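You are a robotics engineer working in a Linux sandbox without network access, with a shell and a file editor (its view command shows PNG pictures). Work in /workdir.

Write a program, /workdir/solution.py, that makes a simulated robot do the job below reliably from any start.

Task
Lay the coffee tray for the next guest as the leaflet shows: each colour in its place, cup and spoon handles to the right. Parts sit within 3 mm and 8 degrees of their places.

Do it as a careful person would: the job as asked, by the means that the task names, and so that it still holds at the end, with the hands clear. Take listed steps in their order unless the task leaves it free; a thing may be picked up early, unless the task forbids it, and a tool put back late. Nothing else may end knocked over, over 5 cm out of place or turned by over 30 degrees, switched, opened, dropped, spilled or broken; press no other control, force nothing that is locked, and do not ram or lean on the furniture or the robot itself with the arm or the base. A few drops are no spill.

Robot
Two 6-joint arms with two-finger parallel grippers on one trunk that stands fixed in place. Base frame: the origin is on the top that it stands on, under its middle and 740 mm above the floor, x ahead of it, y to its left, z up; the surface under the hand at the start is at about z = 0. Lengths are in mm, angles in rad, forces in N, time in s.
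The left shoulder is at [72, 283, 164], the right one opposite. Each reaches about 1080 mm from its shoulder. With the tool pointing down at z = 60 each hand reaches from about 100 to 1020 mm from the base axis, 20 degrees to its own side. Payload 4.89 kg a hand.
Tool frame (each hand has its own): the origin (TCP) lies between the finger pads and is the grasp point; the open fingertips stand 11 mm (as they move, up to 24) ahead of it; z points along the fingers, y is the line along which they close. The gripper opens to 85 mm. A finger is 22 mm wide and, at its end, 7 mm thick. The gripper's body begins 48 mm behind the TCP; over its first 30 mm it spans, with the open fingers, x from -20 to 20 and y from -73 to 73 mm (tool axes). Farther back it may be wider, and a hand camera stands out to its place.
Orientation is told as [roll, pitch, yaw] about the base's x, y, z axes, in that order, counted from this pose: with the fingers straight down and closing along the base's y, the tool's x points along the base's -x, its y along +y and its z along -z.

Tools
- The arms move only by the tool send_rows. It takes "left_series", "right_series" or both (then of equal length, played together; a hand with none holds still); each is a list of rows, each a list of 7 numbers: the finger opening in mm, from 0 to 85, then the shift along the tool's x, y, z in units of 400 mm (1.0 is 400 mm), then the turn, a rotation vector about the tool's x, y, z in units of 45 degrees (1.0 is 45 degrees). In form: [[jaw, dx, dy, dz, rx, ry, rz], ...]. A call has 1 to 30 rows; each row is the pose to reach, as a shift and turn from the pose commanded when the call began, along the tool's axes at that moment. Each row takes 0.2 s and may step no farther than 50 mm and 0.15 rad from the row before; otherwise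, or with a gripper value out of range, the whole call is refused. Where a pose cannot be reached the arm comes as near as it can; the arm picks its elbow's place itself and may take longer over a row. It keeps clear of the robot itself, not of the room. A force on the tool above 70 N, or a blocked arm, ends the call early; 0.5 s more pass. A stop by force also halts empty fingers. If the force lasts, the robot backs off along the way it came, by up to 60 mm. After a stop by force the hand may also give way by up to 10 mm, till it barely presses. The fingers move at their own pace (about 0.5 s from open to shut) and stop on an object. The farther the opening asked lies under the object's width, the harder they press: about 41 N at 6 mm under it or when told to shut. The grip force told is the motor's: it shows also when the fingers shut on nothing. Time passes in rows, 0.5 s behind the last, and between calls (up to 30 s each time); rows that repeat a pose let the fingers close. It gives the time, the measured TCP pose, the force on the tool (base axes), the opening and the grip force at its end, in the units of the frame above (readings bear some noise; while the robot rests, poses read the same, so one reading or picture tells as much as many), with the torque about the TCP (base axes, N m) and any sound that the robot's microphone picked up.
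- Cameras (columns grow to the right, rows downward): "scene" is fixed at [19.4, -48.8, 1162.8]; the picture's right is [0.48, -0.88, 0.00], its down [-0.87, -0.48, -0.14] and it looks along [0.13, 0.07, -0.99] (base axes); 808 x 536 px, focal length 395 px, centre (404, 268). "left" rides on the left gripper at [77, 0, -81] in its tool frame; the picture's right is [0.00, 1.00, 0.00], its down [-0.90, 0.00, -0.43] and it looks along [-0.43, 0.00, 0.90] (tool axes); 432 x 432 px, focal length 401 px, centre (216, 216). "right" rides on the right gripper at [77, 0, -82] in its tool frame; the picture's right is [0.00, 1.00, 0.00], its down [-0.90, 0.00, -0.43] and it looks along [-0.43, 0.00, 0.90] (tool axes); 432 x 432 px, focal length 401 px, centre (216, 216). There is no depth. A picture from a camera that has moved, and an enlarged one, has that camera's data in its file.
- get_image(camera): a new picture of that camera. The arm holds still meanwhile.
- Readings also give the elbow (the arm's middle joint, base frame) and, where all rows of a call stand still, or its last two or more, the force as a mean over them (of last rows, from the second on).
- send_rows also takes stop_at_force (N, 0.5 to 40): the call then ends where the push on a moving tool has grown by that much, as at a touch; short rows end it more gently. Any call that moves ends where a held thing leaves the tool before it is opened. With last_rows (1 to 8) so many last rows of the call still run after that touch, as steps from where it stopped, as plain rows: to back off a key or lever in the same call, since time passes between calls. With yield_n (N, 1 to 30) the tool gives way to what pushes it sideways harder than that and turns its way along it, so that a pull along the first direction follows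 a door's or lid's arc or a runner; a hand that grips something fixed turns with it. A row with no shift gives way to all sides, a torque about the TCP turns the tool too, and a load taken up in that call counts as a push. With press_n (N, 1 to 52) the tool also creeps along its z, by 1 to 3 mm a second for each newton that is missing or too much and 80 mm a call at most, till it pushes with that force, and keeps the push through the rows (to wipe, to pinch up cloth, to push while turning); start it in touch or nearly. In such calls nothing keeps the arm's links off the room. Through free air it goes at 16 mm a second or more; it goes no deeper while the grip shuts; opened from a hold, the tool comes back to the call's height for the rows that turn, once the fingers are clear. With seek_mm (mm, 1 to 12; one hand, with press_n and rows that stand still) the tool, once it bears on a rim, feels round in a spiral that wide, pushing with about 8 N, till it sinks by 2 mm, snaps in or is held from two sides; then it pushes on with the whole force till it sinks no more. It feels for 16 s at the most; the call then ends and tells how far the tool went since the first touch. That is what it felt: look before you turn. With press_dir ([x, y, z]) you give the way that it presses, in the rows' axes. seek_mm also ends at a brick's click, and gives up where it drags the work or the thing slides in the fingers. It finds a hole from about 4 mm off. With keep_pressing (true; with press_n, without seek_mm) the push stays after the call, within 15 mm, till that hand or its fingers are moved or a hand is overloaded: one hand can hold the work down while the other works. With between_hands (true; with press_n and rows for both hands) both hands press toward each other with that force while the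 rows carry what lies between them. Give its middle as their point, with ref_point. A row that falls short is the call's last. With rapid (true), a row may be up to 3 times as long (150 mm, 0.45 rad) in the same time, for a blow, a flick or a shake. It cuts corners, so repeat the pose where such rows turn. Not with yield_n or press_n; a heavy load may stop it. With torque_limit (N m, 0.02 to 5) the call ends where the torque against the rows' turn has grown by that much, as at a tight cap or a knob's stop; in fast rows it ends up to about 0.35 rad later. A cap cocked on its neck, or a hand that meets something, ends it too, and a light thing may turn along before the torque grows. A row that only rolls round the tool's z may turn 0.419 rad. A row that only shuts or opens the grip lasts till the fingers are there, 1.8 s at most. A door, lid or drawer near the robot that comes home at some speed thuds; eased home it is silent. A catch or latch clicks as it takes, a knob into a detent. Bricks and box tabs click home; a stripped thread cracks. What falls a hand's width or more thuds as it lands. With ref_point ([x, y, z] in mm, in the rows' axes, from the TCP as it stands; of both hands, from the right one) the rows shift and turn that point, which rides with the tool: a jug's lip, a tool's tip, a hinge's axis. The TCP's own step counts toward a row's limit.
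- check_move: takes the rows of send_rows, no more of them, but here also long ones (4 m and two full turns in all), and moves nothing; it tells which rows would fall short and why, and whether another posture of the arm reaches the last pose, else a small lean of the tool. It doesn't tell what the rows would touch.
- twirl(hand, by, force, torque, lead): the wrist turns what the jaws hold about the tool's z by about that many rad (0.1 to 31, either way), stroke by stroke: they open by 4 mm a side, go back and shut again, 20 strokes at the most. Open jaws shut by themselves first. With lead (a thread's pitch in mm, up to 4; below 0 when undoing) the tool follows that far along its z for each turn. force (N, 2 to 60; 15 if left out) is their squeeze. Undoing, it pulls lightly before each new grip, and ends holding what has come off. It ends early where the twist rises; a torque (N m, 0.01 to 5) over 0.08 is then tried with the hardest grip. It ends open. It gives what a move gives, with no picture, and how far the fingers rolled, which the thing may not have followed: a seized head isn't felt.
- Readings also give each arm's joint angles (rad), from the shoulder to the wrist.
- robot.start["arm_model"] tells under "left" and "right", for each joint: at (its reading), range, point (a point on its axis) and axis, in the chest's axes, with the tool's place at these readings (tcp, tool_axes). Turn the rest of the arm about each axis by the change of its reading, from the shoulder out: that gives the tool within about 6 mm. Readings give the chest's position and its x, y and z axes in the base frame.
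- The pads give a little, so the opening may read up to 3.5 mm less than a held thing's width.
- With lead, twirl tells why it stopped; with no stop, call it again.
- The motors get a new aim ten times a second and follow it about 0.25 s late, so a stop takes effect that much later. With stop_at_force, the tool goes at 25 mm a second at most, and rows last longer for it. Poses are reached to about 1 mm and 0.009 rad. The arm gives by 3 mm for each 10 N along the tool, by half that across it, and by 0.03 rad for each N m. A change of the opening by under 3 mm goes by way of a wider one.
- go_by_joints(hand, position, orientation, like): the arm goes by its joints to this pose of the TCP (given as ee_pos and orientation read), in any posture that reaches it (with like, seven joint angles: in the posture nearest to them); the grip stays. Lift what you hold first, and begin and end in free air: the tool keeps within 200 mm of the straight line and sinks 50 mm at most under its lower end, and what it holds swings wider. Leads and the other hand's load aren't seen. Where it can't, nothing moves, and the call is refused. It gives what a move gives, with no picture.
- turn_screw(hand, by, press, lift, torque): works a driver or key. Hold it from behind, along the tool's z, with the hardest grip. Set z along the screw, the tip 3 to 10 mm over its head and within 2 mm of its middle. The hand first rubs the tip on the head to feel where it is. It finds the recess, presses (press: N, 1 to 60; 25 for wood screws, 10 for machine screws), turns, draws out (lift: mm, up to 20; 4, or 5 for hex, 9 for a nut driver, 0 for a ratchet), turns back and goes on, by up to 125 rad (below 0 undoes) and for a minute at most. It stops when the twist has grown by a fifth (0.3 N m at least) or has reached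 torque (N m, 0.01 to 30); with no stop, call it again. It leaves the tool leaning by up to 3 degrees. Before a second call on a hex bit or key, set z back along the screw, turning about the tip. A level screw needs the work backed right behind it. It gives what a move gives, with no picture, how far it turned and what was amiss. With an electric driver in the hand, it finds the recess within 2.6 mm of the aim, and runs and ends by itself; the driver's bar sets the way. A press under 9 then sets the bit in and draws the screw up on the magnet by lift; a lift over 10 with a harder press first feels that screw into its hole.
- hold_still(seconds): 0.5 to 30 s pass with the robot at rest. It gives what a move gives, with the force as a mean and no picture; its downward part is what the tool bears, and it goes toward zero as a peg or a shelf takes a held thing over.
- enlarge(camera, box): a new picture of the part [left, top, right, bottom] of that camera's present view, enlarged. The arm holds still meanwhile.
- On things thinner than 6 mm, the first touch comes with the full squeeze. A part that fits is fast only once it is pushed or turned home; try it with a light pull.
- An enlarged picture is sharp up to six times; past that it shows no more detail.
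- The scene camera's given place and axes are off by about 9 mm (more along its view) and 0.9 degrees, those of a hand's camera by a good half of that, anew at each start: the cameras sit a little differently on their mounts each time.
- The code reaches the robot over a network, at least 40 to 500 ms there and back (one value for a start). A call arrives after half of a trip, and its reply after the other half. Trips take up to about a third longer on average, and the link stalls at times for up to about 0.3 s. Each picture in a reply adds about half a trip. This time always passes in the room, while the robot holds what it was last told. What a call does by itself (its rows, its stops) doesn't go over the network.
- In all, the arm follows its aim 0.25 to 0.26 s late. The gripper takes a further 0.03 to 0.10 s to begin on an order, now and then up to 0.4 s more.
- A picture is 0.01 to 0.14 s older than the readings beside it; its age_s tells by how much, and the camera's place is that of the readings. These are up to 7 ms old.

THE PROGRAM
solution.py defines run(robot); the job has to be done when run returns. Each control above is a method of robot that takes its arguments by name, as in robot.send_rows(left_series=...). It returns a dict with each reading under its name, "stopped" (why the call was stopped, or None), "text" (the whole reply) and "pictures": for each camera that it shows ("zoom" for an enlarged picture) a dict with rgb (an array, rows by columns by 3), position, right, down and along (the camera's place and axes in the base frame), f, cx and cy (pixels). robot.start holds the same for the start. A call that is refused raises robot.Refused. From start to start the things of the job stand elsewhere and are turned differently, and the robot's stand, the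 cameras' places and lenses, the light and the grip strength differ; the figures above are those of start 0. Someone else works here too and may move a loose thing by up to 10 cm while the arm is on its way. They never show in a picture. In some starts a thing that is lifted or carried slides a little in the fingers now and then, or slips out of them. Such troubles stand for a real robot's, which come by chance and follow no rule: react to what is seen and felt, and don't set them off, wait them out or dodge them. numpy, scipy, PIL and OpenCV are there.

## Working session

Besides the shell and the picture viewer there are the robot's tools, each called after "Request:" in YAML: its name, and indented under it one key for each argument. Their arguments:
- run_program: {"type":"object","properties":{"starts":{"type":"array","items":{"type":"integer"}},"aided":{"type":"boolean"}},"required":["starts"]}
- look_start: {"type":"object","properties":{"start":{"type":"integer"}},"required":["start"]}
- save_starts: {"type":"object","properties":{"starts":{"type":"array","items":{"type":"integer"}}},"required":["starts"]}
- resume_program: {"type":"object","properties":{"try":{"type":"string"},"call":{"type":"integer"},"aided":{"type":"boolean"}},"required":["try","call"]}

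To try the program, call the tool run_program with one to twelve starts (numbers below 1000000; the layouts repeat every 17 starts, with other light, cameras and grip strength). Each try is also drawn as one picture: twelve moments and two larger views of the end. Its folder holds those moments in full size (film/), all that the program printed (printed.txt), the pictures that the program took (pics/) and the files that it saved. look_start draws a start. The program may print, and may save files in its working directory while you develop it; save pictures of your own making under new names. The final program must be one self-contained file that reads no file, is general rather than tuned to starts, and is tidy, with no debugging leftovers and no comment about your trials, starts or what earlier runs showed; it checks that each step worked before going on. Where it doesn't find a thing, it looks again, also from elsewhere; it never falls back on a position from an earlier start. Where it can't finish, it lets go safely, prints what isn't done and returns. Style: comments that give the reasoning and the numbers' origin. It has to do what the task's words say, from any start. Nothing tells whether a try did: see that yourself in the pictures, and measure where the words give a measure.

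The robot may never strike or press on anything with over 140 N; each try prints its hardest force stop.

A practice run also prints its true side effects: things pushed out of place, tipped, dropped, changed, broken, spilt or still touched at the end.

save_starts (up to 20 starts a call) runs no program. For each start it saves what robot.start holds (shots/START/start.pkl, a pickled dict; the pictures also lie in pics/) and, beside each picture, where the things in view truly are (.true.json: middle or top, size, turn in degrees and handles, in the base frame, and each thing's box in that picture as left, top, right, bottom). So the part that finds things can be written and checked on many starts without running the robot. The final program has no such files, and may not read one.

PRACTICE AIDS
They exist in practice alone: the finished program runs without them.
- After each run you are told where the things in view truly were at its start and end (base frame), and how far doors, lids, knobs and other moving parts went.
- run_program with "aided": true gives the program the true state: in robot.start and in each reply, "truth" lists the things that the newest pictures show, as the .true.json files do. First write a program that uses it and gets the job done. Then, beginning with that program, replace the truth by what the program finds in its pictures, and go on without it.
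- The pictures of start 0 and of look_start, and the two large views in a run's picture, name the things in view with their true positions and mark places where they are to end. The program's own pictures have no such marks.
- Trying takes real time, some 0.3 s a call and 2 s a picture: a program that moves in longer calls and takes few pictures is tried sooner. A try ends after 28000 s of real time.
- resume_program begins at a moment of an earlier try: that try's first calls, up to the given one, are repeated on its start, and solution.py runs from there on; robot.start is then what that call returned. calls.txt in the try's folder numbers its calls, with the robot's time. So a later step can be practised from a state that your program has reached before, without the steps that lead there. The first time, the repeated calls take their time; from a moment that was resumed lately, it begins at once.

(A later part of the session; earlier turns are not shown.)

```bash
cd /workdir && cat src/d_arm.py
```

```text
# ---------------------------------------------------------------------------------- obstacles

SIDES = ring(1, 0, count=12)


def prism(points, pose):
    """Half-spaces (normal, offset) of an upright twelve-sided prism round a thing's points."""
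    points = apply(pose, points)
    normals = np.vstack([SIDES @ frame(yaw=angles(pose)[0])[:3, :3].T, [0, 0, 1]])
    return np.c_[normals, (points @ normals.T).max(0)]


def leaflet_solid(pose, spare=0.0):
    """The leaflet with its stand, as a prism whose front leans back."""
    half = SHEET_HALF + spare
    solid = prism(block(STAND_DEPTH / 2, half, 0, SHEET_TOP, (STAND_DEPTH / 2, 0)), pose)
    front = pose[:3, :3] @ (-np.sin(SHEET_LEAN), 0, np.cos(SHEET_LEAN))
    solid[6] = *front, front @ pose[:3, 3] + 3
    return solid


# The camera mast between the arms, as rods (end, end, radius): foot, clamp plate and pole.
MAST = [((-25, 0, 0), (-25, 0, 60), 56), ((-120, 0, 100), (35, 0, 100), 32),
        ((-25, 0, 100), (-170, 0, 800), 24)]


def gaps(points, solids, rods):
    """Distance from each point to the nearest solid or rod."""
    nearest = np.full(points.shape[:-1], np.inf)
    for solid in solids:
        nearest = np.minimum(nearest, (points @ solid[:, :3].T - solid[:, 3]).max(-1))
    for start, end, radius in rods:
        line, rays = np.subtract(end, start), points - start
        share = np.clip(rays @ line / (line @ line), 0, 1)
        nearest = np.minimum(nearest, norm(rays - share[..., None] * line, axis=-1) - radius)
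    return nearest


NO_LOAD = np.zeros((0, 4))


def hand_balls(opening):
    """The hand as balls (x, y, z, radius) in the tool's frame; the bulky ones include a margin."""
    half, lead = opening / 2, tip_lead(opening)
    balls = [(83, 0, -93, 30), (50, 0, -100, 20)]                   # camera and bracket
    balls += [(0, 0, z, 48) for z in (-100, -135, -170, -205)]      # gripper body and wrist
    for side in (-1, 1):
        for x in (-7.5, 0, 7.5):
            balls += [(x, side * (half + r), lead - back, r)
                      for back, r in ((3.5, 3.5), (10, 4), (18, 4.5), (27, 5.5))]
        balls += [(x, side * (half + 12), lead - 41, 12) for x in (-5, 5)]
        balls += [(0, side * y, -62, 24) for y in (12, half + 10)]
    return np.array(balls, float)


# The robot keeps these balls round fingers, gripper and camera, and one round the first wrist
# joint, off its own base and upper arm; they are fitted to what check_move allows.
BERTH = np.array([(0, 47, -31, 45), (0, -47, -31, 45), (0, 0, -122, 88), (70, 0, -102, 43)])
WRIST_BERTH = 84


# --------------------------------------------------------------------------------------- arms

class Arm:
    """One arm with its gripper and camera."""

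    def __init__(self, robot, name):
        self.robot, self.name = robot, name
        self._read(robot.start)
        self.aim = self.pose            # the pose now commanded, as far as it is known
        self.doubt = 4.0                # the variance of that, in mm^2
        self.opening = 85.0             # as last asked for
        self.mount = np.eye(4)          # the camera's true pose in its given frame
        self.tray = None                # the tray's pose, once this arm is calibrated on it
        self.white = None               # the table's colour to this camera
        self.load = NO_LOAD             # balls round what the hand holds
        self.barred = []                # tool poses that were tried in vain
        self.lens = inv(self.pose) @ camera_frame(robot.start["pictures"][name])

        model = robot.start["arm_model"][name]
        joints = np.array(model["point"]) + robot.start["chest position"]
        across = np.array(model["axis"][1])
        self.base = joints[0]
        self.offsets = (joints - self.base) @ across        # of each joint from the arm's plane
        in_plane = joints - np.outer(self.offsets, across)
        self.upper, self.fore = norm(np.diff(in_plane[2:5], axis=0), axis=1)
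        wrist_axis = np.array(model["axis"][5])
        self.wrist = abs((joints[6] - joints[5]) @ wrist_axis)
        tip = np.array(model["tcp"]) + robot.start["chest position"] - joints[5]
        self.hand = abs(tip @ self.pose[:3, 2])
        self.ranges = np.array(model["range"])
        self.outward = np.sign(self.base[1])

    def _read(self, reading):
        roll, pitch, yaw = reading[self.name + "_orientation"]
        self.pose = tool_frame(reading[self.name + "_ee_pos"], yaw, pitch, roll)
        self.width = reading[self.name + "_grip_width"]

    @property
    def yaw(self):
        return angles(self.pose @ FINGERS_DOWN)[0]

    def posture(self, pose):
        """(joint places, heading of the hand) with the elbow up, or None if out of reach.

        The heading is the hand's yaw counted without wrapping, as the last joint has to turn.
        """
        pointing = pose[:3, 2]
        wrist3 = pose[:3, 3] - self.hand * pointing
        out = wrist3 - self.base
        if np.hypot(*out[:2]) < abs(self.offsets[6]) + 25:
            return None
        azimuth = np.arctan2(out[1], out[0]) - np.arcsin(self.offsets[6] / np.hypot(*out[:2]))
        ahead = np.array([np.cos(azimuth), np.sin(azimuth), 0])
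        across = np.array([-ahead[1], ahead[0], 0])
        link = unit(np.cross(pointing, across))
        wrist2 = wrist3 - self.wrist * link
        far, high = (wrist2 - self.base) @ ahead, wrist2[2] - self.base[2]
        bend = np.arccos(np.clip((far ** 2 + high ** 2 - self.upper ** 2 - self.fore ** 2)
                                 / (2 * self.upper * self.fore), -1, 1))
        lift = np.arctan2(far, high) - np.arctan2(self.fore * np.sin(bend),
                                                  self.upper + self.fore * np.cos(bend))
        twist = np.arctan2(pose[:3, 0] @ np.cross(pointing, link), -pose[:3, 0] @ link)
        # Keep off the joints' stops, the stretched elbow and the wrist's singular pose.
        if not (abs(azimuth) < self.ranges[0, 1] - 0.3 and abs(twist) < self.ranges[6, 1] - 0.1
                and self.ranges[1, 0] + 0.1 < lift < self.ranges[1, 1] - 0.1
                and 0.3 < bend < self.ranges[3, 1] - 0.095 and abs(pointing @ across) < 0.92):
            return None
        rise = self.upper * (np.sin(lift) * ahead + (0, 0, np.cos(lift)))
        shoulder = self.base + self.offsets[1] * across
        wrist1 = wrist2 + (self.offsets[4] - self.offsets[5]) * across
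        places = np.array([shoulder, shoulder + rise, self.base + self.offsets[3] * across + rise,
                           wrist1, wrist2, wrist3])
        yaw = angles(pose @ FINGERS_DOWN)[0]
        return places, yaw + 2 * np.pi * np.round((azimuth + twist - yaw) / (2 * np.pi))

    def rods(self, places, whole=False):
        """The base and upper arm as rods; with whole, the rest of the arm too."""
        shoulder, elbow, elbow_in, wrist1, wrist2, wrist3 = places
        rods = [(self.base * (1, 1, 0), self.base, 76), (self.base, shoulder, 68),
                (shoulder, elbow, 58)]
        if whole:
            rods += [(elbow, elbow_in, 68), (elbow_in, wrist1, 50), (wrist1, wrist2, 56),
                     (wrist2, wrist3, 56), (wrist3, self.pose[:3, 3], 105)]
        return rods

    def series(self, poses):
        """Poses as the robot takes them."""
        rows, last = [], np.zeros(3)
        for step in (inv(self.aim) @ pose for pose in poses):
            # Past half a turn the rotation vector has to grow on rather than flip.
            turn = rotvec(step)
            last = min(turn, turn - 2 * np.pi * unit(turn), key=lambda option: norm(option - last))
            rows.append([self.opening, *(step[:3, 3] / 400), *(last / (np.pi / 4))])
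        return {self.name + "_series": rows}

    def reaches(self, poses, drop):
        """Whether the robot itself finds that it can go through these poses, and so far down."""
        down = [above(poses[-1], -depth) for depth in np.linspace(0, drop, 7)[1:] if drop]
        picks = np.unique(np.linspace(0, len(poses) - 1, 30 - len(down)).round().astype(int))
        try:
            reply = self.robot.check_move(**self.series([poses[index] for index in picks] + down))
        except self.robot.Refused:
            return False
        log("   check", len(picks), reply["text"][:120]) if "fall short" in reply["text"] else None
        return "fall short" not in reply["text"]

    def send(self, poses, **options):
        """Play poses as rows; returns why the call was stopped, or None."""
        try:
            reading = self.robot.send_rows(**self.series(poses), **options)
        except self.robot.Refused as refusal:
            raise Mishap(refusal) from None
        self._read(reading)
        # Rows count from the commanded pose, which the arm meets only to a millimetre. Over short
        # moves it is averaged from the readings; after a long or broken-off one it starts anew.
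        way = distance(self.aim, poses[-1])
        self.doubt += (0.015 * way) ** 2
        if reading["stopped"] or distance(self.pose, poses[-1]) > 3 or "press_n" in options:
            self.aim, self.doubt = self.pose, 0.1
        elif way > 0.3:
            share = self.doubt / (self.doubt + 0.1)
            self.aim, self.doubt = between(poses[-1], self.pose, share), (1 - share) * self.doubt
        else:
            self.aim = poses[-1]
        return reading["stopped"]

    def follow(self, poses):
        """Play a path of any length, and come to rest at its end."""
        poses = list(poses) + [poses[-1]]
        for part in (poses[first:first + 30] for first in range(0, len(poses), 30)):
            stopped = self.send(part)
            if stopped:
                raise Mishap(stopped)
            if distance(self.pose, part[-1]) > 9.5:
                raise Mishap("the %s hand fell short of its goal" % self.name)

    def line(self, goal, stride, turn=0.1):
        """Rows on the straight way to a nearby pose."""
        count = int(max(norm(goal[:3, 3] - self.aim[:3, 3]) / stride,
                        norm(rotvec(inv(self.aim) @ goal)) / turn)) + 1
        return [between(self.aim, goal, share) for share in np.arange(1, count + 1) / count]

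    def glide(self, goal, stride=20.0):
        self.follow(self.line(goal, stride))

    def feel(self, goal, stride):
        """Move to goal, but stop at a touch of 3 N (five times the noise); True if it touched."""
        rows = self.line(goal, stride)
        for first in range(0, len(rows), 30):
            if self.send(rows[first:first + 30], stop_at_force=3):
                return True
        if distance(self.pose, goal) > 6:
            raise Mishap("the %s hand fell short of its goal" % self.name)
        return False

    def set_fingers(self, opening):
        self.opening = float(np.clip(opening, 0, 85))
        stopped = self.send([self.aim] * 2)
        if stopped:
            raise Mishap(stopped)

    def carry(self, kind, held):
        self.load = np.c_[apply(held, kind.points), np.zeros(len(kind.points))]

    def look(self, box=None):
        if box is None:
            return View(self.robot.get_image(camera=self.name)["pictures"][self.name], self)
        return View(self.robot.enlarge(camera=self.name, box=box)["pictures"]["zoom"], self)

    def enlarge(self, view, point, half):
        """An enlarged picture of so many mm round a point that the present view shows."""
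        half = int(np.clip(half / view.pixel_size(point), 36, 200))
        left, top = np.clip(view.project(point).astype(int) - half, 0, view.size - 2 * half).tolist()
        return self.look([left, top, left + 2 * half, top + 2 * half])

    def viewpoint(self, target, distance, yaw, lean):
        """The tool pose whose camera looks at target, leaning so far from straight down."""
        built_in = np.arctan2(-self.lens[0, 2], self.lens[2, 2])
        pose = tool_frame((0, 0, 0), yaw, built_in - lean)
        return shifted(pose, target - apply(pose @ self.lens, (0, 0, distance)))


class Room:
    """What the arms have to keep clear of, and ways round it."""

    def __init__(self, arms):
        self.arms = arms
        self.solids = {}    # by owner, lists of half-space sets

    def rods(self, arm, margin=0.0):
        """The mast and the other arm."""
        rods = list(MAST)
        for other in self.arms:
            posture = other.posture(other.pose)
            if other is not arm and posture:
                rods += [(start, end, radius + margin * (index > 0)) for index, (start, end, radius)
                         in enumerate(other.rods(posture[0], whole=True))]
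        return rods

    def clearance(self, arm, poses, opening, load=None, ignore=()):
        """The least gap at each pose; minus infinity where the arm cannot take it."""
        solids = [solid for owner, group in self.solids.items() if owner not in ignore
                  for solid in group]
        balls = np.vstack([hand_balls(opening), arm.load if load is None else load])
        result = np.full(len(poses), -np.inf)
        reached, bodies, own = [], [], []
        for index, pose in enumerate(poses):
            posture = arm.posture(pose)
            if posture:
                places = posture[0]
                hand = apply(pose, balls[:, :3])
                forearm = np.linspace(places[2], places[3], 6)
                reached.append(index)
                bodies.append(np.vstack([hand, places[1:3], forearm[1:], places[4:]]))
                centres = np.vstack([apply(pose, BERTH[:, :3]), places[3], hand])
                near = gaps(centres, [], arm.rods(places)) - np.r_[BERTH[:, 3], WRIST_BERTH, balls[:, 3]]
                # The berth is a margin in itself, so a few mm beyond it count as ample room.
                own.append(min(4 * near[:5].min(), near[5:].min()))
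        if reached:
            bodies, radii = np.array(bodies), np.r_[balls[:, 3], [88] * 2, [58] * 7]
            # The robot keeps a wider berth of its own arms than their size calls for.
            free = np.minimum(gaps(bodies, solids, self.rods(arm, 30)), bodies[..., 2]) - radii
            result[reached] = np.minimum(free.min(1), own)
        return result

    def in_sight(self, arm, pose, points, edge=0.47):
        """Which points the camera would have in its picture, unhidden, with the tool at pose."""
        camera = pose @ arm.lens
        local = apply(inv(camera), points)
        x, y = (local[:, :2] / np.maximum(local[:, 2:], 1)).T
        # The picture spans 0.54 of the depth each way, and the fingers fill its lower corners.
        framed = (abs(x) < edge) & (abs(y) < edge) & ((abs(x) < edge - 0.2) | (y < edge - 0.39))
        posture = arm.posture(pose)
        rods = self.rods(arm) + (arm.rods(posture[0]) if posture else [])
        rays = np.linspace(points[framed], camera[:3, 3], 14)[:-1]
        framed[framed] = gaps(rays, self.solids.get("leaflet", []), rods).min(0) > 5
        return framed

    def route(self, arm, goal, drop):
        """Rows to goal: up as far as need be, across (if need be by a detour), and down.

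        None if there is no way, or if the arm could not go on down from there by `drop`.
        """
        ends = []
        for pose in (arm.aim, goal):
            posture = arm.posture(pose)
            yaw, pitch, roll = angles(pose @ FINGERS_DOWN)
            ends.append(np.r_[pose[:3, 3], posture[1] if posture else yaw, pitch, roll])
        start, end = ends
        middle, base = (start + end)[:2] / 2, arm.base[:2]
        away = unit(middle - base)
        detours = [[middle + aside] for aside in ((0, 0), 80 * away, (-100, 0), 180 * away, (-200, 0),
                                                  300 * away, (100, 0), (250, 0))]
        # From behind its own base the hand has to come round in an arc.
        bearings = np.linspace(*(np.arctan2(*(key[:2] - base)[::-1]) for key in ends), 5)
        detours += [base + radius * np.c_[np.cos(bearings), np.sin(bearings)] for radius in (200, 300)]
        loaded = len(arm.load) > 0
        if loaded:
            # Round the tray, 60 mm out, and in from its front or from one of its ends.
            (_, y_from, _), (x, y, _) = apply(inv(arm.tray), [start[:3], end[:3]])
            front, side = -TRAY_HALF[0] - 60, np.sign(y_from) * (TRAY_HALF[1] + 60)
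            detours += [apply(arm.tray, way)[:, :2] for way in (
                [(front, y, 0)], [(front, side, 0), (front, y, 0)],
                [(x, side, 0)], [(-35, side, 0), (-35, y, 0)])]

        def effort(keys):
            """The way's length. Should a load fall, it had best fall a short way onto the open table,
            not onto the tray or into the gap behind it."""
            points = np.linspace(keys[:-1, :3], keys[1:, :3], 12)
            weights = np.ones(points.shape[:2])
            if loaded:
                x, y, z = np.moveaxis(apply(inv(arm.tray), points), -1, 0)
                awkward = (x > -TRAY_HALF[0] - 30) & (abs(y) < TRAY_HALF[1] + 30)
                weights += (1 + 5 * awkward) * np.maximum(z, 0) / 40
            return weights.mean(0) @ norm(points[-1] - points[0], axis=1)

        options = [np.array([start, end])]
        for more, detour, rise in itertools.product((0, 15, 30, 50, 80, 120, 170, 250, 330),
                                                    detours, (1000, 60)):
            keys = np.vstack([start, np.linspace(start, end, len(detour) + 2), end])
            keys[2:-2, :2], keys[2:-2, 2] = detour, max(start[2], end[2]) + more
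            keys[[1, -2], 2] = np.minimum(keys[2, 2], keys[[0, -1], 2] + rise)
            options.append(keys)
        for keys in itertools.islice(self.clear_ones(arm, sorted(options, key=effort)), 3):
            # The added row lets the arm settle before a picture is taken.
            rows = self.rows(keys, 25 if loaded else 40) + [goal]
            if arm.reaches(rows, drop):
                return rows
        return None

    def clear_ones(self, arm, options):
        """The ways that are free, first those with the full margin.

        20 mm allow for the corners that the lagging arm cuts, and for a load that slides. Near
        its ends a way may be as tight as these are.
        """
        @cache
        def along(index, stride):
            poses = np.array(self.rows(options[index], stride))
            from_ends = norm(poses[:, None, :3, 3] - ends[:, :3], axis=-1)
            return self.clearance(arm, poses, opening), from_ends

        opening, ends = max(arm.opening, arm.width), options[0][[0, -1]]
        at_ends = self.clearance(arm, [tool_frame(key[:3], *key[3:]) for key in ends], opening)
        at_ends[np.isinf(at_ends)] = np.inf
        for margin, widening in ((20, 0.2), (8, 0.05), (8, 0)):
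            for index, keys in enumerate(options):
                if all((gap >= np.minimum(margin, (at_ends - 2 + widening * ways).min(1))).all()
                       for gap, ways in (along(index, stride) for stride in (60, 15))):
                    yield keys

    @staticmethod
    def rows(keys, stride):
        poses = []
        for start, end in zip(keys, keys[1:]):
            count = int(np.ceil(max(norm((end - start)[:3]) / stride,
                                    abs((end - start)[3:]).sum() / 0.125) - 1e-6))
            poses += [tool_frame(key[:3], *key[3:]) for key in np.linspace(start, end, count + 1)[1:]]
        return poses or [tool_frame(keys[-1][:3], *keys[-1][3:])]

    def travel(self, arm, goal, height=0.0):
        """Go to so high over goal if there is a way there and on down; True if there was."""
        rows = self.route(arm, above(goal, height), height)
        if rows:
            arm.follow(rows)
        return bool(rows)
```

```bash
cd /workdir && cat src/z_dev.py && cat sm.py && ls runs/037_start162 | head -30 && python3 sm.py 200 runs/037_start162 | tail -80
```

```text
# ======================= DEV HARNESS =======================
import pickle as _pickle, sys as _sys, time as _time, traceback as _tb
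_real_run = run
_LOG = {'views': [], 'calls': [], 'states': {}}
_out = open('dev.txt', 'w') if __name__ != 'core' else _sys.stdout
_print = print
_clock = [0]
def log(*a):
    if a == (None,): return
    if len(a) > 1 and isinstance(a[1], Exception) and not isinstance(a[1], Mishap): a = a + ('BUG', _tb.format_exc())
    _print('%6.1f' % _clock[0], *a, file=_out, flush=True)
def print(*a):
    log('PRINT', *a); _print(*a)
def wrap(a): return (a + np.pi) % (2 * np.pi) - np.pi
_NAMES = {'tea packet': 'tea packet', 'capsule': 'coffee capsule', 'milk pot': 'milk pot', 'sugar pot': 'sugar pot', 'lid': 'sugar pot lid', 'cup': 'espresso cup', 'spoon': 'espresso spoon'}
_truth = [None]
def err(kind, pose):
    mid = apply(pose, kind.middle)
    c = [t for t in _truth[0] or [] if t['name'] == _NAMES[kind.name]]
    if not c: return ''
    t = min(c, key=lambda t: norm(mid - t['centre']))
    return 'TRUE-est %s yaw %s tilt %s' % ((t['centre'] - mid).round(1), '' if kind.round else round(float(np.degrees(wrap(np.radians(t['yaw']) - angles(pose)[0]))), 1), t.get('tilt'))
import io as _io, base64 as _b64
_NAMED = {k: v for k, v in list(globals().items()) if isinstance(v, (Kind, Shape)) or (isinstance(v, type) and v.__module__ == __name__)}
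def checkpoint(job):
    if __name__ == 'core': return
    robot = job.arms[0].robot
    class P(_pickle.Pickler):
        def persistent_id(s, o):
            if o is robot: return 'robot'
            for k, v in _NAMED.items():
                if v is o: return k
    f = _io.BytesIO(); P(f).dump(job); _LOG['states'][robot.n] = f.getvalue(); log('   checkpoint', robot.n)
def _restore(robot, data):
    class U(_pickle.Unpickler):
        def persistent_load(s, k): return robot if k == 'robot' else _NAMED[k]
    return U(_io.BytesIO(data)).load()
_RESUME = None; _MAX = 1500
_DROP = {}
_cur = [None]
_lay = Job.lay
def _lay2(self, place):
    _cur[0] = place.name
    for tilt in _FLIP.pop(place.name, []):
        try: _flip(self, place, tilt)
        except Mishap as m: log('FLIP FAILED', m)
    _lay(self, place)
    if place.name == _STOP: raise SystemError('stop')
def _flip(self, place, tilt):
    thing = self.find(place.sort); kind = thing.sort.kind
    old = kind.tipped; rests = Job.rests
    def only(s, t, p):
        kind.tipped = [(tilt, 0)]; g, c = rests(s, t, None); kind.tipped = old
        m = np.array([tilt_of(x) > 1 for x in g]); return g[m], c[m] * 0
    Job.rests = only
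    try:
        grip, pose = self.reach_for(thing, None)
        hold = self.grasp(thing, grip, self.close_in(thing, grip, pose)); self.arm.glide(above(self.arm.aim, 40), 10)
        self.set_down(hold, None)
    finally: Job.rests = rests
    spot = (self.arm.pose @ hold.pose)[:3, 3]; self.let_go(grip); log('FLIPPED', tilt, spot); self.look_for(thing, spot, fallen=True)
_FLIP = {}
_STOP = None; _CRAMP = set()
_reach = Job.reach_for
def _reach2(self, thing, place):
    if place and place.name in _CRAMP:
        _CRAMP.remove(place.name); self.use(min(self.arms, key=lambda arm: norm(thing.pose[:2, 3] - arm.base[:2]))); raise Cramped('forced')
    return _reach(self, thing, place)
Job.reach_for = _reach2
Job.lay = _lay2
_follow = Arm.follow
def _follow2(self, poses):
    poses = list(poses)
    if len(self.load) and _cur[0] in _DROP and len(poses) > 9:
        v = _DROP.pop(_cur[0]); o = self.opening
        k = int(np.argmin([norm(p[:2, 3] - v) for p in poses])) + 1 if isinstance(v, tuple) else int(v * (len(poses) - 1)) + 1
        if isinstance(v, tuple): poses = poses[:k - 1] + [shifted(poses[k - 1], np.r_[v - poses[k - 1][:2, 3], 0])] * 4; k += 1
        if k > 26: _follow(self, poses[:k - 20]); poses = poses[k - 20:]; k = 20
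        rows = self.series(poses[:k + 3])[self.name + '_series']
        for r in rows[k:]: r[0] = min(85, self.width + 10)
        self._read(self.robot.send_rows(**{self.name + '_series': rows})); self.aim = self.pose
        self.set_fingers(o); log('FORCED DROP', self.pose[:3, 3], self.width)
        raise Mishap('the held thing left the tool')
    return _follow(self, poses)
Arm.follow = _follow2
class _Proxy:
    def __init__(s, r): s._r = r; s.start = r.start; s.Refused = r.Refused; s.n = 0
    def __getattr__(s, k):
        f = getattr(s._r, k)
        def g(**kw):
            s.n += 1
            r = f(**kw)
            if 'clock' in r: _clock[0] = r['clock']
            if r.get('stopped') and not ('stop_at_force' in kw and 'force' in r['stopped'][:60]): log('   call', s.n, k, 'STOPPED', r['stopped'][:300])
            if k == 'send_rows':
                known = ('clock', 'left_', 'right_', 'chest', 'head pan')
                extra = [l for l in r['text'].split('\n') if not l.startswith(known) and 'joints allow a turn' not in l and not (r.get('stopped') and r['stopped'] in l)]
                if extra: log('   call', s.n, 'SAYS', str(extra)[:300])
            _LOG['calls'].append((s.n, k, kw, {a: b for a, b in r.items() if a not in ('pictures',)}))
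            s.last = r
            if r.get('pictures'): _truth[0] = r.get('truth')
            if s.n > _MAX: raise SystemError("too many calls")
            return r
        return g
_vi = View.__init__
def _vinit(self, picture, arm):
    _vi(self, picture, arm)
    if __name__ == 'core': return
    self.index = len(_LOG['views'])
    _LOG['views'].append(dict(picture=picture, arm=arm.name, tool=arm.pose, width=arm.width, mount=arm.mount, call=arm.robot.n,
        truth=arm.robot.last.get('truth'), caller=[f.name for f in _tb.extract_stack()[-7:-1]], tray=arm.tray))
View.__init__ = _vinit
def run(robot):
    np.set_printoptions(precision=2, suppress=True, linewidth=170)
    t = _time.time(); c = _time.process_time()
    try:
        p = _Proxy(robot)
        if _RESUME:
            p.n = _RESUME[0]; _job = _restore(p, _b64.b64decode(_RESUME[1])); globals()['Job'] = lambda robot: _job
            for a in _job.arms: a._read(robot.start); a.aim = a.pose; a.opening = a.width
        _real_run(p)
    except Exception:
        log(_tb.format_exc()); _print(_tb.format_exc()[-600:])
    _LOG['start'] = robot.start
    _pickle.dump(_LOG, open('log.pkl', 'wb'))
    import resource as _res
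    _print('real %.0f cpu %.0f views %d rss %d' % (_time.time() - t, _time.process_time() - c, len(_LOG['views']), _res.getrusage(0).ru_maxrss // 1024))
import sys,re
# notable lines of a run, at most N
N=int(sys.argv[1])
num=lambda s:[float(x) for x in s.split()]
for d in sys.argv[2:]:
    L=[re.sub(r' +',' ',l.rstrip()).replace('array','').replace('TRUE-est','T') for l in open(d+'/dev.txt')]
    out=[];place='';chk=0
    first=next((l.split()[0] for l in L if ' == ' in l),'')
    for i,l in enumerate(L):
        if ' == ' in l: place=l.split('== ')[1];continue
        keep=bool(re.search(r'MISHAP!|Traceback|Error|STOPPED|refind|SOUND| lead | examined |set down| gone |plan \w+ False|PRINT not done: \[\(',l)) and 'left the tool' not in l or 'MISHAP! stopped' in l
        if 'it sank and bears' in l: continue
        if 'MISHAP ' in l and not any('MISHAP! '+l.split('MISHAP ')[1] in x for x in L[:i]): keep=True
        if 'SAYS' in l and not re.search(r"SAYS \['the |it sank and bears",l): keep=True
        if place and re.search(' seen | zoom ',l): keep=True
        if ' check ' in l: chk+=1
        m=re.search(r'held \d+ (\S+) \[([^\]]*)\] \[([^\]]*)\]',l)
        if m and (float(m[1])<.5 or max(map(abs,num(m[2])))>2.6 or max(map(abs,num(m[3])))>3): keep=True
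        m=re.search(r'close \d+ (\S+) (\S+) \[[^\]]*\] \[([^\]]*)\]',l)
        if m and (float(m[1])<.55 or float(m[2])<.3 or max(map(abs,num(m[3])))>4): keep=True
        m=re.search(r'laid \D+\d? \d+ (\S+) (\S+) \[([^\]]*)\] (\S+)',l)
        if m and place!='review' and (float(m[1])<.55 or float(m[2])<.33 or sum(x*x for x in num(m[3]))>1.8**2 or abs(float(m[4]))>3): keep=True
        m=re.search(r' tray (\S+) \[([^\]]*)\]',l)
        if m and place and float(m[1])<.55: keep=True
        m=re.search(r' seek \[([^\]]*)\]',l)
        if m and num(m[1])[2]>3: keep=True
        m=re.search(r'TRAY MOVED \[([^\]]*)\]',l)
        if m and max(map(abs,num(m[1])))>1: keep=True
        if keep: out.append(('%s|'%(place[:3]+place[-1:])+l)[:135].replace('; the commanded pose is now the measured one',''))
    print('#####',d,'setup',first,'end',next(l.split()[0] for l in L[::-1] if re.match(r' ?\d',l)),'seeks',sum(' seek ' in l for l in L),'refused',chk)
    print('\n'.join(out[:N]))
    if len(out)>N: print('...',len(out)-N,'more')
calls.txt
dev.txt
film
film.png
log.pkl
pics
printed.txt
solution.py
mil2|1934.7 lead 192 0.25 [ 266.27 -675.85 24.69] 78
mil2|1947.8 examined 197 198 0.85 [ 308.7 -653.67 17.19] [ 1. -39. -14.] T [0.1 0.3 0. ] yaw tilt 41
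mil2|1947.8 lead 192 0.24 [ 251.2 -587.58 24.69] 78
mil2|1967.5 examined 199 200 0.06 [ 216.47 -584.22 0. ] [ 1. -0. 0.] T [86.5 -9.8 8.7] yaw tilt 0
mil2|1967.5 MISHAP neither hand can grip it
mil2|1981.7 MISHAP! the fingers touched something
mil2|1986.9 lead 202 0.39 [ 295.34 -651.27 24.69] 78
mil2|2008.0 examined 203 204 0.74 [ 308.87 -653.94 16.88] [ 1. -38. -15.] T [-0.3 0.4 0.2] yaw tilt 41
mil2|2008.0 lead 202 0.27 [ 423.17 -707.86 24.69] 78
mil2|2021.9 examined 205 206 0.24 [ 392.27 -681.93 12.72] [11. 78. 0.] T [-106. 29.3 12.3] yaw tilt 41
mil2|2021.9 lead 202 0.24 [ 368.18 -677.52 24.69] 78
mil2|2036.1 examined 207 208 0.12 [ 403.36 -663.56 12.72] [-93. 78. 0.] T [-102.7 27.5 12.3] yaw tilt 41
mil2|2036.1 lead 202 0.24 [ 406.92 -676.27 24.69] 78
mil2|2049.5 examined 209 210 0.23 [ 373.29 -632.59 -0.77] [ 0. 9. 19.] T [-75.5 -12.8 15.4] yaw tilt 41
mil2|2059.2 lead 211 0.51 [ 294.6 -642.11 24.69] 78
mil2|2088.5 examined 212 213 0.83 [ 308.76 -653.57 16.53] [ 2. -38. -15.] T [-0. 0.1 0.7] yaw tilt 41
mil2|2088.5 lead 211 0.26 [ 243.14 -674.51 24.69] 78
mil2|2103.2 examined 214 215 0.02 [ 224.17 -678.61 12.72] [176. 78. 0.] T [89.8 27.6 12.3] yaw tilt 41
mil2|2103.2 lead 211 0.25 [ 213.23 -675.76 24.69] 78
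mil2|2117.2 examined 216 217 0.16 [ 222.5 -677. 12.72] [180. 78. 0.] T [91.5 27. 12.3] yaw tilt 41
mil2|2117.2 MISHAP neither hand can grip it
mil2|2462.0 lead 258 0.25 [ 210.94 -679.18 24.69] 78
mil2|2487.9 examined 259 260 0.08 [ 224.63 -677.47 17.69] [162. 60. -16.] T [87.9 27.4 3.4] yaw tilt 42
mil2|2487.9 lead 258 0.24 [ 417.09 -710.64 24.69] 78
mil2|2509.6 examined 261 262 0.1 [ 392.94 -679.49 12.72] [ 4. 78. 0.] T [-106.9 28.6 12.3] yaw tilt 42
mil2|2509.6 lead 258 0.23 [ 213.64 -638.64 24.69] 78
mil2|2530.4 examined 263 264 0.12 [ 223.74 -676.08 12.43] [-100. 65. 80.] T [90.5 25.9 14.5] yaw tilt 42
mil2|2530.4 lead 258 0.23 [ 220.39 -709.29 24.69] 78
mil2|2545.0 examined 265 266 0.06 [ 209.06 -662.4 20.3 ] [ 159. 64. -113.] T [91. 26.5 10.1] yaw tilt 42
mil2|2555.7 lead 267 0.25 [ 240.78 -310.56 24.69] 78
mil2|2588.7 examined 268 269 0.17 [ 212.04 -360.57 26.14] [-124. 62. 149.] T [ 91. -246.6 2.5] yaw tilt 0
mil2|2601.0 lead 270 0.29 [ 320.35 -902.39 24.69] 78
mil2|2619.3 examined 271 272 0.11 [ 321.12 -864. 15.84] [-102. 63. 82.] T [ -6.9 212.7 11.3] yaw tilt 42
mil2|2619.3 lead 270 0.28 [ 363.97 -901.04 24.69] 78
mil2|2632.9 examined 273 274 0.16 [ 365.49 -910.85 22.1 ] [ -6. 74. -96.] T [-65.5 246.6 6.3] yaw tilt 42
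mil2|2632.9 lead 270 0.24 [ 369.38 -864.17 24.69] 78
mil2|2644.2 examined 275 276 0.16 [ 365.14 -850.13 12.72] [-93. 78. 0.] T [-64.4 214.1 12.3] yaw tilt 42
mil2|2644.2 lead 270 0.23 [ 290.63 -892.93 24.69] 78
mil2|2657.7 examined 277 278 0.07 [ 293.87 -863.14 12.72] [ 3. 78. 0.] T [ -7.8 212.4 12.3] yaw tilt 42
mil2|2684.2 lead 280 0.32 [ 376.5 -785.79 24.69] 78
mil2|2703.7 examined 281 282 0.02 [ 347.09 -820.08 0. ] [-0. -0. 0.] T [-47.1 170.1 13.7] yaw tilt 42
mil2|2703.7 lead 280 0.27 [ 403.91 -685.42 24.69] 78
mil2|2719.4 examined 283 284 0.18 [ 391.27 -676.99 14.07] [-40. 64. -38.] T [-104.7 26.8 9. ] yaw tilt 42
mil2|2719.4 lead 280 0.25 [ 482.27 -746.6 24.69] 78
mil2|2752.2 examined 285 286 0.14 [ 516.94 -735.3 12.72] [112. 78. 0.] T [-211.8 72.3 12.3] yaw tilt 42
mil2|2752.2 lead 280 0.25 [ 407.96 -719.2 24.69] 78
mil2|2769.7 examined 287 288 0.07 [ 401.95 -664.16 25.07] [ 71. 67. 163.] T [-101.9 27.4 8.4] yaw tilt 42
mil2|2780.4 lead 289 0.27 [ 273.62 -895.96 24.69] 78
mil2|2802.6 examined 290 291 0.09 [ 308.55 -848.29 17.4 ] [ 163. 71. -108.] T [ -8.5 212.5 12. ] yaw tilt 42
mil2|2820.9 lead 292 0.31 [ 221.7 -306.52 24.69] 78
mil2|2844.5 examined 293 294 0.21 [ 224.44 -326.7 30.72] [90. 78. 0.] T [ 78.6 -281.3 -10.7] yaw tilt 0
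mil2|2844.5 lead 292 0.31 [ 278.83 -307.87 24.69] 78
mil2|2867.0 examined 295 296 0.13 [ 239.77 -323.3 12.72] [90. 78. 0.] T [ 63.1 -284.7 7.3] yaw tilt 0
mil2|2912.8 lead 299 0.27 [392.05 -27.47 24.69] 78
mil2|2934.4 examined 300 301 0.12 [423.31 -14.68 12.72] [91. 78. 0.] T [-120. -593.3 7.3] yaw tilt 0
mil2|2934.4 lead 299 0.23 [363.33 -28.82 24.69] 78
mil2|2952.1 examined 302 303 0.13 [377.63 -37.33 60.1 ] [178. 56. 90.] T [ -75.2 -571. -37.1] yaw tilt 0
mil2|2997.7 lead 305 0.29 [ 79.25 -17.1 24.69] 78
mil2|3022.5 examined 306 307 0.05 [ 63.14 -13.41 6.49] [ 1. -37. 12.] T [ 248.1 -577.4 5.3] yaw tilt 0
mil2|3092.9 lead 310 0.41 [ 196.6 -312.33 24.69] 78
mil2|3124.2 examined 311 312 0.18 [ 209.36 -357.56 21.36] [-169. 56. 105.] T [ 93.2 -250.6 3.7] yaw tilt 0
mil2|3166.9 MISHAP! the fingers touched something
mil2|3172.1 lead 315 0.4 [ 293.39 -648.48 24.69] 78
mil2|3194.3 examined 316 317 0.84 [ 308.57 -653.49 16.99] [ 2. -39. -15.] T [0.2 0. 0.2] yaw tilt 42
mil2|3194.3 lead 315 0.28 [ 210.23 -585.39 24.69] 78
mil2|3217.4 examined 318 319 0.1 [ 224.27 -581.73 15.87] [-180. 65. -1.] T [ 91.7 -12. 1.1] yaw tilt 0
mil2|3217.4 lead 315 0.27 [ 210.23 -615.51 24.69] 78
mil2|3248.9 examined 320 321 0.06 [ 223.26 -577.96 11.3 ] [-94. 64. 86.] T [ 94. -16. 11.2] yaw tilt 0
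mil2|3248.9 lead 315 0.25 [ 269.2 -676.08 24.69] 78
mil2|3263.6 examined 322 323 0.79 [ 308.79 -653.54 16.71] [ 4. -38. -16.] T [-0. 0.1 0.5] yaw tilt 42
mil2|3280.8 MISHAP! the fingers touched something
mil2|3286.1 lead 325 0.39 [ 280.25 -640.47 24.69] 78
mil2|3310.9 examined 326 327 0.77 [ 308.36 -654.03 16.45] [ 3. -37. -17.] T [0.1 0.4 0.6] yaw tilt 42
mil2|3310.9 lead 325 0.26 [ 401.97 -620.45 24.69] 78
mil2|3326.5 examined 328 329 0.17 [ 386.66 -628.82 21.77] [ 3. 68. 3.] T [-100. -21.2 1. ] yaw tilt 42
mil2|3326.5 lead 325 0.25 [ 423.24 -705.88 24.69] 78
mil2|3341.7 examined 330 331 0.19 [ 391.65 -676.68 19.77] [80. 72. 79.] T [-105.9 26.7 7.4] yaw tilt 42
mil2|3341.7 lead 325 0.24 [ 401.97 -675.5 24.69] 78
mil2|3356.5 examined 332 333 0.2 [ 383.9 -652.08 37.19] [51. 68. 49.] T [-97.8 2.2 -12.6] yaw tilt 42
... 54 more
```

```bash
cd /workdir && grep -n "== milk pot 2" runs/037_start162/dev.txt | head; awk '/== milk pot 2/{f=1} f' runs/037_start162/dev.txt | grep -v " lead \| examined .* 0\.[0-3]" | cut -c1-170 | head -90
```

```text
170: 534.3 == milk pot 2
469:2369.4 == milk pot 2
 534.3 == milk pot 2
 534.3    checkpoint 285
 542.3 plan right False 1.7 [-90.  -8.   0.]
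 545.0   close 66 0.74 0.57 [  59.09 -848.51    0.  ] [0.02 1.39] -90.0 TRUE-est [-0.1 -0.5 -0.3] yaw  tilt 0
 550.0   grip 37.4 [-0.22 -0.19 -0.66]
 559.9   set down [  46.9 -714.4   22.8] 78
 563.1 FLIPPED 78 [  47.07 -676.55   13.75]
 588.5      stray ['0.83 t78 z0', '0.81 t78 z0', '0.76 t78 z1', '0.74 t77 z1']
 588.5 FLIP FAILED neither hand can grip it
 602.2 plan right True 2.8 [-88.  70.   0.]
 604.7   close 70 0.69 0.35 [  49.98 -676.54   12.72] [-0.13  0.41] -87.6 TRUE-est [-0.6  0.5  0.3] yaw  tilt 78
 610.3   grip 36.7 [-0.54  1.04 -0.98]
 621.9    call 318 send_rows STOPPED stopped in row 5 (right hand): the held thing left the tool; the commanded pose is now the measured one
 621.9 MISHAP! stopped in row 5 (right hand): the held thing left the tool; the commanded pose is now the measured one
 649.4      stray ['0.88 t40 z8', '0.88 t40 z8', '0.88 t40 z8', '0.88 t40 z8']
 649.4    examined 72 73 0.87 [ 308.85 -653.16   16.08] [  4. -38. -16.] TRUE-est [-0.2 -0.1  1. ] yaw  tilt 41
 649.4 MISHAP stopped in row 5 (right hand): the held thing left the tool; the commanded pose is now the measured one
 680.6      stray ['0.88 t41 z8', '0.88 t41 z8', '0.88 t41 z8', '0.88 t41 z8']
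 694.4      stray ['0.40 t17 z1', '0.40 t18 z-0', '0.37 t0 z36', '0.37 t0 z36']
 709.1      stray ['0.22 t78 z18', '0.21 t78 z18', '0.21 t78 z0', '0.19 t78 z0']
 722.5      stray ['0.90 t41 z8', '0.90 t41 z8', '0.90 t41 z8', '0.90 t41 z8']
 722.5    examined 81 82 0.76 [ 308.72 -653.17   16.45] [  2. -38. -15.] TRUE-est [ 0.  -0.2  0.7] yaw  tilt 41
 722.5 MISHAP neither hand can grip it
 753.1      stray ['0.88 t41 z8', '0.88 t41 z8', '0.88 t41 z9', '0.88 t41 z8']
 753.1    examined 84 85 0.83 [ 308.73 -653.3    16.68] [-153.   30.   29.] TRUE-est [ 0.  -0.   0.5] yaw  tilt 41
 766.7      stray ['0.29 t78 z0', '0.26 t78 z0', '0.25 t78 z36', '0.24 t78 z36']
 780.4      stray ['0.87 t41 z8', '0.87 t41 z9', '0.87 t41 z8', '0.86 t41 z8']
 780.4    examined 88 89 0.85 [ 309.02 -653.01   16.88] [-148.   28.   32.] TRUE-est [-0.2 -0.3  0.4] yaw  tilt 41
 795.2      stray ['0.42 t148 z4', '0.41 t0 z0', '0.39 t0 z36', '0.38 t0 z0']
 795.2 MISHAP neither hand can grip it
 833.2      stray ['0.81 t41 z8', '0.80 t41 z8', '0.80 t41 z8', '0.80 t41 z8']
 833.2 MISHAP neither hand can grip it
 861.0    gone 97 spoon [ 243.5  -238.55]
 861.0    zoom 98 spoon 0.75 [ 243.78 -238.53] []
 861.0    seen 97 spoon 0.75 [ 243.78 -238.53]
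 933.6    zoom 106 milk pot 0.24 [ 278.67 -107.02] [('cup', 0.79)]
 975.5      stray ['0.29 t78 z0', '0.29 t78 z18', '0.27 t85 z7', '0.27 t89 z4']
 989.1      stray ['0.38 t88 z-4', '0.38 t88 z-2', '0.37 t87 z-4', '0.37 t61 z9']
1074.2      stray ['0.27 t78 z0', '0.27 t78 z0', '0.22 t180 z0', '0.21 t78 z36']
1094.4      stray ['0.38 t0 z0', '0.38 t0 z0', '0.37 t150 z-1', '0.34 t151 z-1']
1130.8      stray ['0.35 t79 z9', '0.34 t78 z18', '0.34 t79 z10', '0.34 t78 z10']
1142.9      stray ['0.31 t83 z5', '0.31 t83 z6', '0.31 t83 z6', '0.30 t78 z18']
1156.0      stray ['0.22 t89 z58', '0.22 t89 z58', '0.21 t89 z58', '0.20 t74 z59']
1176.6      stray ['0.34 t78 z18', '0.31 t79 z3', '0.31 t79 z3', '0.31 t78 z0']
1216.4      stray ['0.28 t50 z18', '0.26 t53 z5', '0.24 t55 z10', '0.22 t55 z2']
1246.5    zoom 135 milk pot 0.23 [  69.65 -232.53] [('sugar pot', 0.73)]
1267.0      stray []
1279.7      stray ['0.29 t78 z18', '0.26 t78 z18', '0.26 t78 z0', '0.26 t78 z36']
1311.8      stray ['0.18 t78 z0', '0.16 t78 z18', '0.16 t83 z-6', '0.15 t78 z18']
1328.2      stray ['0.21 t90 z45', '0.19 t78 z36', '0.18 t78 z36', '0.18 t77 z37']
1340.9      stray []
1399.0      stray ['0.29 t83 z41', '0.29 t84 z41', '0.28 t84 z42', '0.28 t84 z42']
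1416.9      stray ['0.25 t52 z41', '0.25 t48 z34', '0.23 t51 z30', '0.23 t48 z35']
1434.0    zoom 154 milk pot 0.2 [  70.37 -227.43] [('sugar pot', 0.78)]
1461.5      stray ['0.25 t87 z17', '0.25 t87 z17', '0.19 t78 z18', '0.19 t87 z16']
1480.9      stray ['0.35 t78 z0', '0.29 t67 z31', '0.26 t75 z27', '0.26 t91 z15']
1513.4      stray ['0.17 t78 z0', '0.17 t78 z36', '0.14 t85 z54', '0.14 t84 z52']
1552.1      stray ['0.25 t74 z59', '0.25 t78 z36', '0.24 t74 z59', '0.23 t81 z58']
1620.2      stray ['0.44 t150 z8', '0.39 t0 z0', '0.39 t148 z1', '0.38 t143 z-1']
1635.4      stray ['0.29 t78 z0', '0.28 t96 z28', '0.26 t98 z35', '0.25 t106 z32']
1653.8      stray ['0.30 t90 z3', '0.30 t89 z4', '0.30 t90 z2', '0.29 t90 z3']
1672.5      stray ['0.26 t92 z20', '0.24 t78 z0', '0.23 t92 z18', '0.23 t91 z-1']
1750.0      stray ['0.19 t87 z57', '0.18 t83 z59', '0.17 t87 z57', '0.17 t87 z57']
1787.5      stray ['0.24 t0 z18', '0.24 t0 z18', '0.22 t78 z0', '0.22 t180 z18']
1804.2 plan right True 20.9 [-19. -11.  -1.]
1806.1   close 182 0.99 0.83 [ 308.79 -653.2    16.52] [0.12 0.37] 1.1 TRUE-est [-0.1 -0.1  0.6] yaw  tilt 41
1810.1 MISHAP! the fingers touched something
1842.2      stray ['0.88 t41 z8', '0.87 t41 z8', '0.87 t41 z8', '0.87 t41 z8']
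1842.2    examined 184 185 0.84 [ 308.77 -653.25   16.58] [ -1. -39. -13.] TRUE-est [-0.  -0.1  0.6] yaw  tilt 41
1858.2      stray ['0.31 t78 z0', '0.28 t78 z0', '0.26 t78 z0', '0.22 t80 z2']
1872.7      stray ['0.30 t103 z3', '0.30 t103 z3', '0.25 t103 z2', '0.24 t78 z0']
1888.2      stray ['0.41 t23 z0', '0.41 t24 z1', '0.39 t22 z-1', '0.38 t26 z-0']
1888.2 MISHAP the fingers touched something
1920.9      stray ['0.88 t41 z9', '0.88 t41 z9', '0.87 t41 z9', '0.87 t41 z9']
1920.9    examined 193 194 0.84 [ 308.77 -653.37   16.82] [  5. -38. -17.] TRUE-est [-0.  -0.   0.4] yaw  tilt 41
1934.7      stray ['0.30 t78 z0', '0.29 t78 z0', '0.26 t78 z0', '0.25 t78 z36']
1947.8      stray ['0.85 t41 z9', '0.85 t41 z9', '0.85 t41 z9', '0.84 t41 z9']
1967.5      stray ['0.22 t0 z0', '0.20 t78 z18', '0.18 t92 z29', '0.18 t78 z0']
1967.5 MISHAP neither hand can grip it
1975.8 plan right True 22.4 [161.  11.   1.]
1977.7   close 201 0.86 0.64 [ 308.97 -653.65   17.19] [0.27 0.02] 0.2 TRUE-est [-0.2  0.2  0. ] yaw  tilt 41
1981.7 MISHAP! the fingers touched something
2008.0      stray ['0.79 t40 z9', '0.79 t40 z9', '0.79 t40 z9', '0.79 t40 z9']
2021.9      stray ['0.34 t78 z0', '0.34 t78 z0', '0.30 t78 z0', '0.30 t91 z-4']
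2036.1      stray ['0.39 t78 z0', '0.36 t78 z0', '0.33 t78 z18', '0.29 t90 z-1']
2049.5      stray ['0.44 t21 z-5', '0.43 t22 z-6', '0.43 t25 z-6', '0.43 t25 z-5']
2049.5 MISHAP the fingers touched something
2088.5      stray ['0.85 t41 z8', '0.85 t41 z8', '0.84 t41 z9', '0.84 t41 z9']
2103.2      stray ['0.35 t78 z0', '0.34 t78 z0', '0.32 t79 z5', '0.31 t61 z-2']
2117.2      stray ['0.41 t78 z0', '0.38 t78 z0', '0.38 t78 z0', '0.38 t78 z0']
```

```bash
cd /workdir && awk '/== capsule 2/{f=1} f' runs/037_start168/dev.txt | cut -c1-170 | head -90
```

```text
 414.5 == capsule 2
 414.5    checkpoint 218
 422.8 plan right False 9.8 [-45. -37.   0.]
 425.8   close 82 0.77 0.69 [ 160.3  -260.48    0.  ] [ 0.46 -0.62] -90.0 TRUE-est [ 0.7 -0.5  0.7] yaw  tilt 0
 431.9   grip 26.8 [ 0.48 -0.31 -0.62]
 463.1   set down [ -68.8 -139.6   20.5] 104
 466.8 FLIPPED 104 [ -30.5  -139.37   19.45]
 470.3    zoom 84 capsule 0.26 [ -46.76 -129.34] []
 470.3    lead 83 0.78 [ -42.48 -131.59   23.78] 104
 490.1      stray ['0.87 t104 z0', '0.87 t104 z0', '0.81 t102 z-2', '0.81 t103 z-2']
 490.1    examined 85 86 0.79 [ -30.84 -129.63   18.24] [  8.  76. 180.] TRUE-est [-0.4 -0.5  0.2] yaw  tilt 104
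 500.1 plan right False 40.7 [-172.  -31.   -0.]
 502.9   close 87 0.93 0.77 [ -30.67 -129.56   18.24] [0.17 0.08] 7.5 TRUE-est [-0.6 -0.6  0.2] yaw  tilt 104
 509.9   grip 36.0 [ 0.67  0.04 -0.03]
 528.8   set down [ -8.5 147.9  35. ] 180
 532.5 FLIPPED 180 [ -4.14 140.36  30.45]
 535.1    zoom 89 capsule 0.17 [ -7.94 145.51] []
 535.1    lead 88 0.67 [ -3.82 140.43  23.3 ] 180
 555.5      stray ['0.86 t180 z0', '0.86 t180 z0', '0.78 t178 z-1', '0.78 t178 z-1']
 555.5    examined 90 91 0.62 [ -4.08 142.05  28.6 ] [178.   0. 180.] TRUE-est [ 0.1 -1.1  0.7] yaw  tilt 180
 588.5 plan left False 113.8 [-167.   45.   -0.]
 591.4   close 92 0.93 0.72 [ -4.66 141.99  28.6 ] [-0.58 -0.07] 178.2 TRUE-est [ 0.7 -1.   0.7] yaw  tilt 180
 597.7   grip 36.4 [ 0.32  0.11 -0.21]
 599.6 MISHAP! it cannot be laid as it is held
 615.7   set down [-57.6 188.1  28.3] 104
 622.6    zoom 94 capsule 0.26 [-45.   174.42] []
 622.6    lead 93 0.8 [-47.63 177.66  23.78] 104
 645.0      stray ['0.89 t104 z0', '0.89 t104 z0', '0.82 t104 z-0', '0.81 t104 z0']
 645.0    examined 95 96 0.88 [-58.36 183.98  18.24] [152.  76. 180.] TRUE-est [0.1 0.6 0.2] yaw  tilt 104
 645.0 MISHAP it cannot be laid as it is held
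 657.0 plan left True 12.8 [-28.  67.   0.]
 659.7   close 97 0.74 0.68 [-58.09 183.6   18.24] [ 0.28 -0.38] 152.0 TRUE-est [-0.2  0.9  0.2] yaw  tilt 104
 667.4   grip 26.9 [ 0.48 -0.04 -1.09]
 676.9      in hand 0.85 [ 0.1  0.3 -1.4] -0.0 | 0.86 [ 0.2  0.3 -1.5] -0.0 |
 676.9   held 98 0.85 [0.67 0.17 1.27] [ 0. -0. -0.] 26.9 TRUE-est [-1.1 -1.   1.2] yaw  tilt 1
 676.9   tray 0.94 [-0.08 -0.08] -0.03
 681.1   over [ 0.78 -0.01 12.1 ] [ 0.3  -0.   11.74]
 684.1   down [ 0.58 -0.01 -1.2 ]
 691.3   tray 1.0 [ 0.44 -0.19] -0.01
 691.3   laid capsule 2 99 0.95 0.0 [ 0.4  -0.63] -0.0 TRUE-est [-0.2 -0.4  0.2] yaw  tilt 0
 694.4   tray 0.99 [-0.04 -0.12] -0.08
 694.4   laid capsule 2 100 0.86 0.12 [-0.55 -0.67] -0.0 TRUE-est [ 0.7 -0.4  0.2] yaw  tilt 0
 697.7    lead 101 0.72 [265.19 126.39  23.3 ] 180
 718.9      stray ['0.92 t0 z10', '0.92 t0 z10', '0.70 t1 z9', '0.67 t150 z-6']
 718.9    examined 102 103 0.0 [268.07 127.36   9.5 ] [ 0. -0.  0.] TRUE-est [-0.1 -0.4  0.2] yaw  tilt 0
 718.9 MISHAP it does not sit in its place
 772.3    zoom 110 capsule 0.23 [  90.91 -288.68] [('milk pot', 0.87)]
 772.3    zoom 111 capsule 0.23 [  76.44 -214.99] [('milk pot', 0.94)]
 856.4    doubt capsule 0.26 [ -46.76 -129.34    0.  ]
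 874.5    doubt capsule 0.26 [-45.   174.42   0.  ]
 906.0    lead 123 0.85 [267.35 127.67  23.3 ] 0
 925.5      stray ['0.91 t0 z10', '0.91 t0 z10', '0.67 t1 z9', '0.66 t1 z9']
 925.5    examined 124 125 0.0 [267.67 127.21   9.5 ] [ 0. -0.  0.] TRUE-est [ 0.3 -0.2  0.2] yaw  tilt 0
 984.3    lead 129 0.74 [268.71 120.34  23.3 ] 180
1005.4      stray ['0.89 t0 z10', '0.89 t0 z10', '0.68 t2 z9', '0.68 t2 z9']
1005.4    examined 130 131 0.0 [268.07 127.34   9.5 ] [ 0. -0.  0.] TRUE-est [-0.1 -0.3  0.2] yaw  tilt 0
1164.9    check 30 right hand would fall short: row 29, 30 (row 29: joint 6 at its end (1 is at the shoulder); short by 8.0 mm and 1.152 ra
1164.9    check 30 right hand would fall short: row 29, 30 (row 29: joint 6 at its end (1 is at the shoulder); short by 8.0 mm and 1.152 ra
1164.9    check 30 right hand would fall short: row 29, 30 (row 29: joint 6 at its end (1 is at the shoulder); short by 8.0 mm and 1.152 ra
1273.7 MISHAP it was not found
1273.7 == capsule 3
1273.7    checkpoint 471
1303.2 plan right True 0.1 [-0. -0.  0.]
1306.1   close 146 0.87 0.76 [ 376.23 -424.76    0.  ] [-0.07 -0.78] -90.0 TRUE-est [ 0.8 -0.2  0.7] yaw  tilt 0
1312.3   grip 27.7 [0.73 1.16 0.08]
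1321.5      in hand 0.71 [ 0.1  0.3 -0. ] 0.0 | 0.72 [0.2 0.4 0.3] -1.4 |
1321.5   held 147 0.71 [-0.28  0.07  0.04] [0. 0. 0.] 27.7 TRUE-est [0.1 0.2 0.4] yaw  tilt 0
1321.5   tray 0.73 [ 0.13 -0.11] -0.01
1325.8   over [ 0.03  0.21 10.96] [ 0.01  0.08 11.29]
1327.9   down [0.13 0.51 6.16]
1329.2   over [-0.57 -0.19 11.26] [-0.29 -0.1  11.38]
1332.4   down [-0.07  0.21 -0.54]
1339.0   tray 0.91 [-0.1  -0.32] -0.02
1339.0   laid capsule 3 148 0.95 0.94 [-0.05  0.66] 0.0 TRUE-est [ 0.2 -0.3  0.2] yaw  tilt 0
1339.0 == capsule 4
1339.0    checkpoint 495
1345.0 plan right True 0.1 [15. -0.  0.]
1347.9   close 149 0.87 0.79 [ 400.65 -319.51    0.  ] [ 0.11 -0.41] -90.0 TRUE-est [ 0.3 -0.5  0.7] yaw  tilt 0
1353.7   grip 27.5 [ 0.83 -0.18 -0.42]
1369.8      in hand 0.52 [-0.3  0.1 -0. ] 0.0 | 0.77 [ 0.6  1.6 -1. ] -2.1 |
1369.8   held 150 0.52 [0.07 0.32 0.01] [ 0.  0. -0.] 27.5 TRUE-est [0.4 0.3 0.5] yaw  tilt 1
1369.8   tray 0.76 [0.19 0.  ] -0.03
1374.3   over [ 0.22  0.22 11.69] [ 0.09  0.09 11.58]
1375.9   down [0.32 0.32 9.49]
1377.3   over [-0.78 -0.18 11.29] [-0.39 -0.09 11.4 ]
1380.3   down [ 0.02  0.02 -0.41]
1386.5   tray 0.9 [ 0.06 -0.59] -0.03
1386.5   laid capsule 4 151 0.92 0.87 [0.52 0.17] 0.0 TRUE-est [-0.3  0.2  0.2] yaw  tilt 0
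1386.5 == milk pot 1
1386.5    checkpoint 516
```

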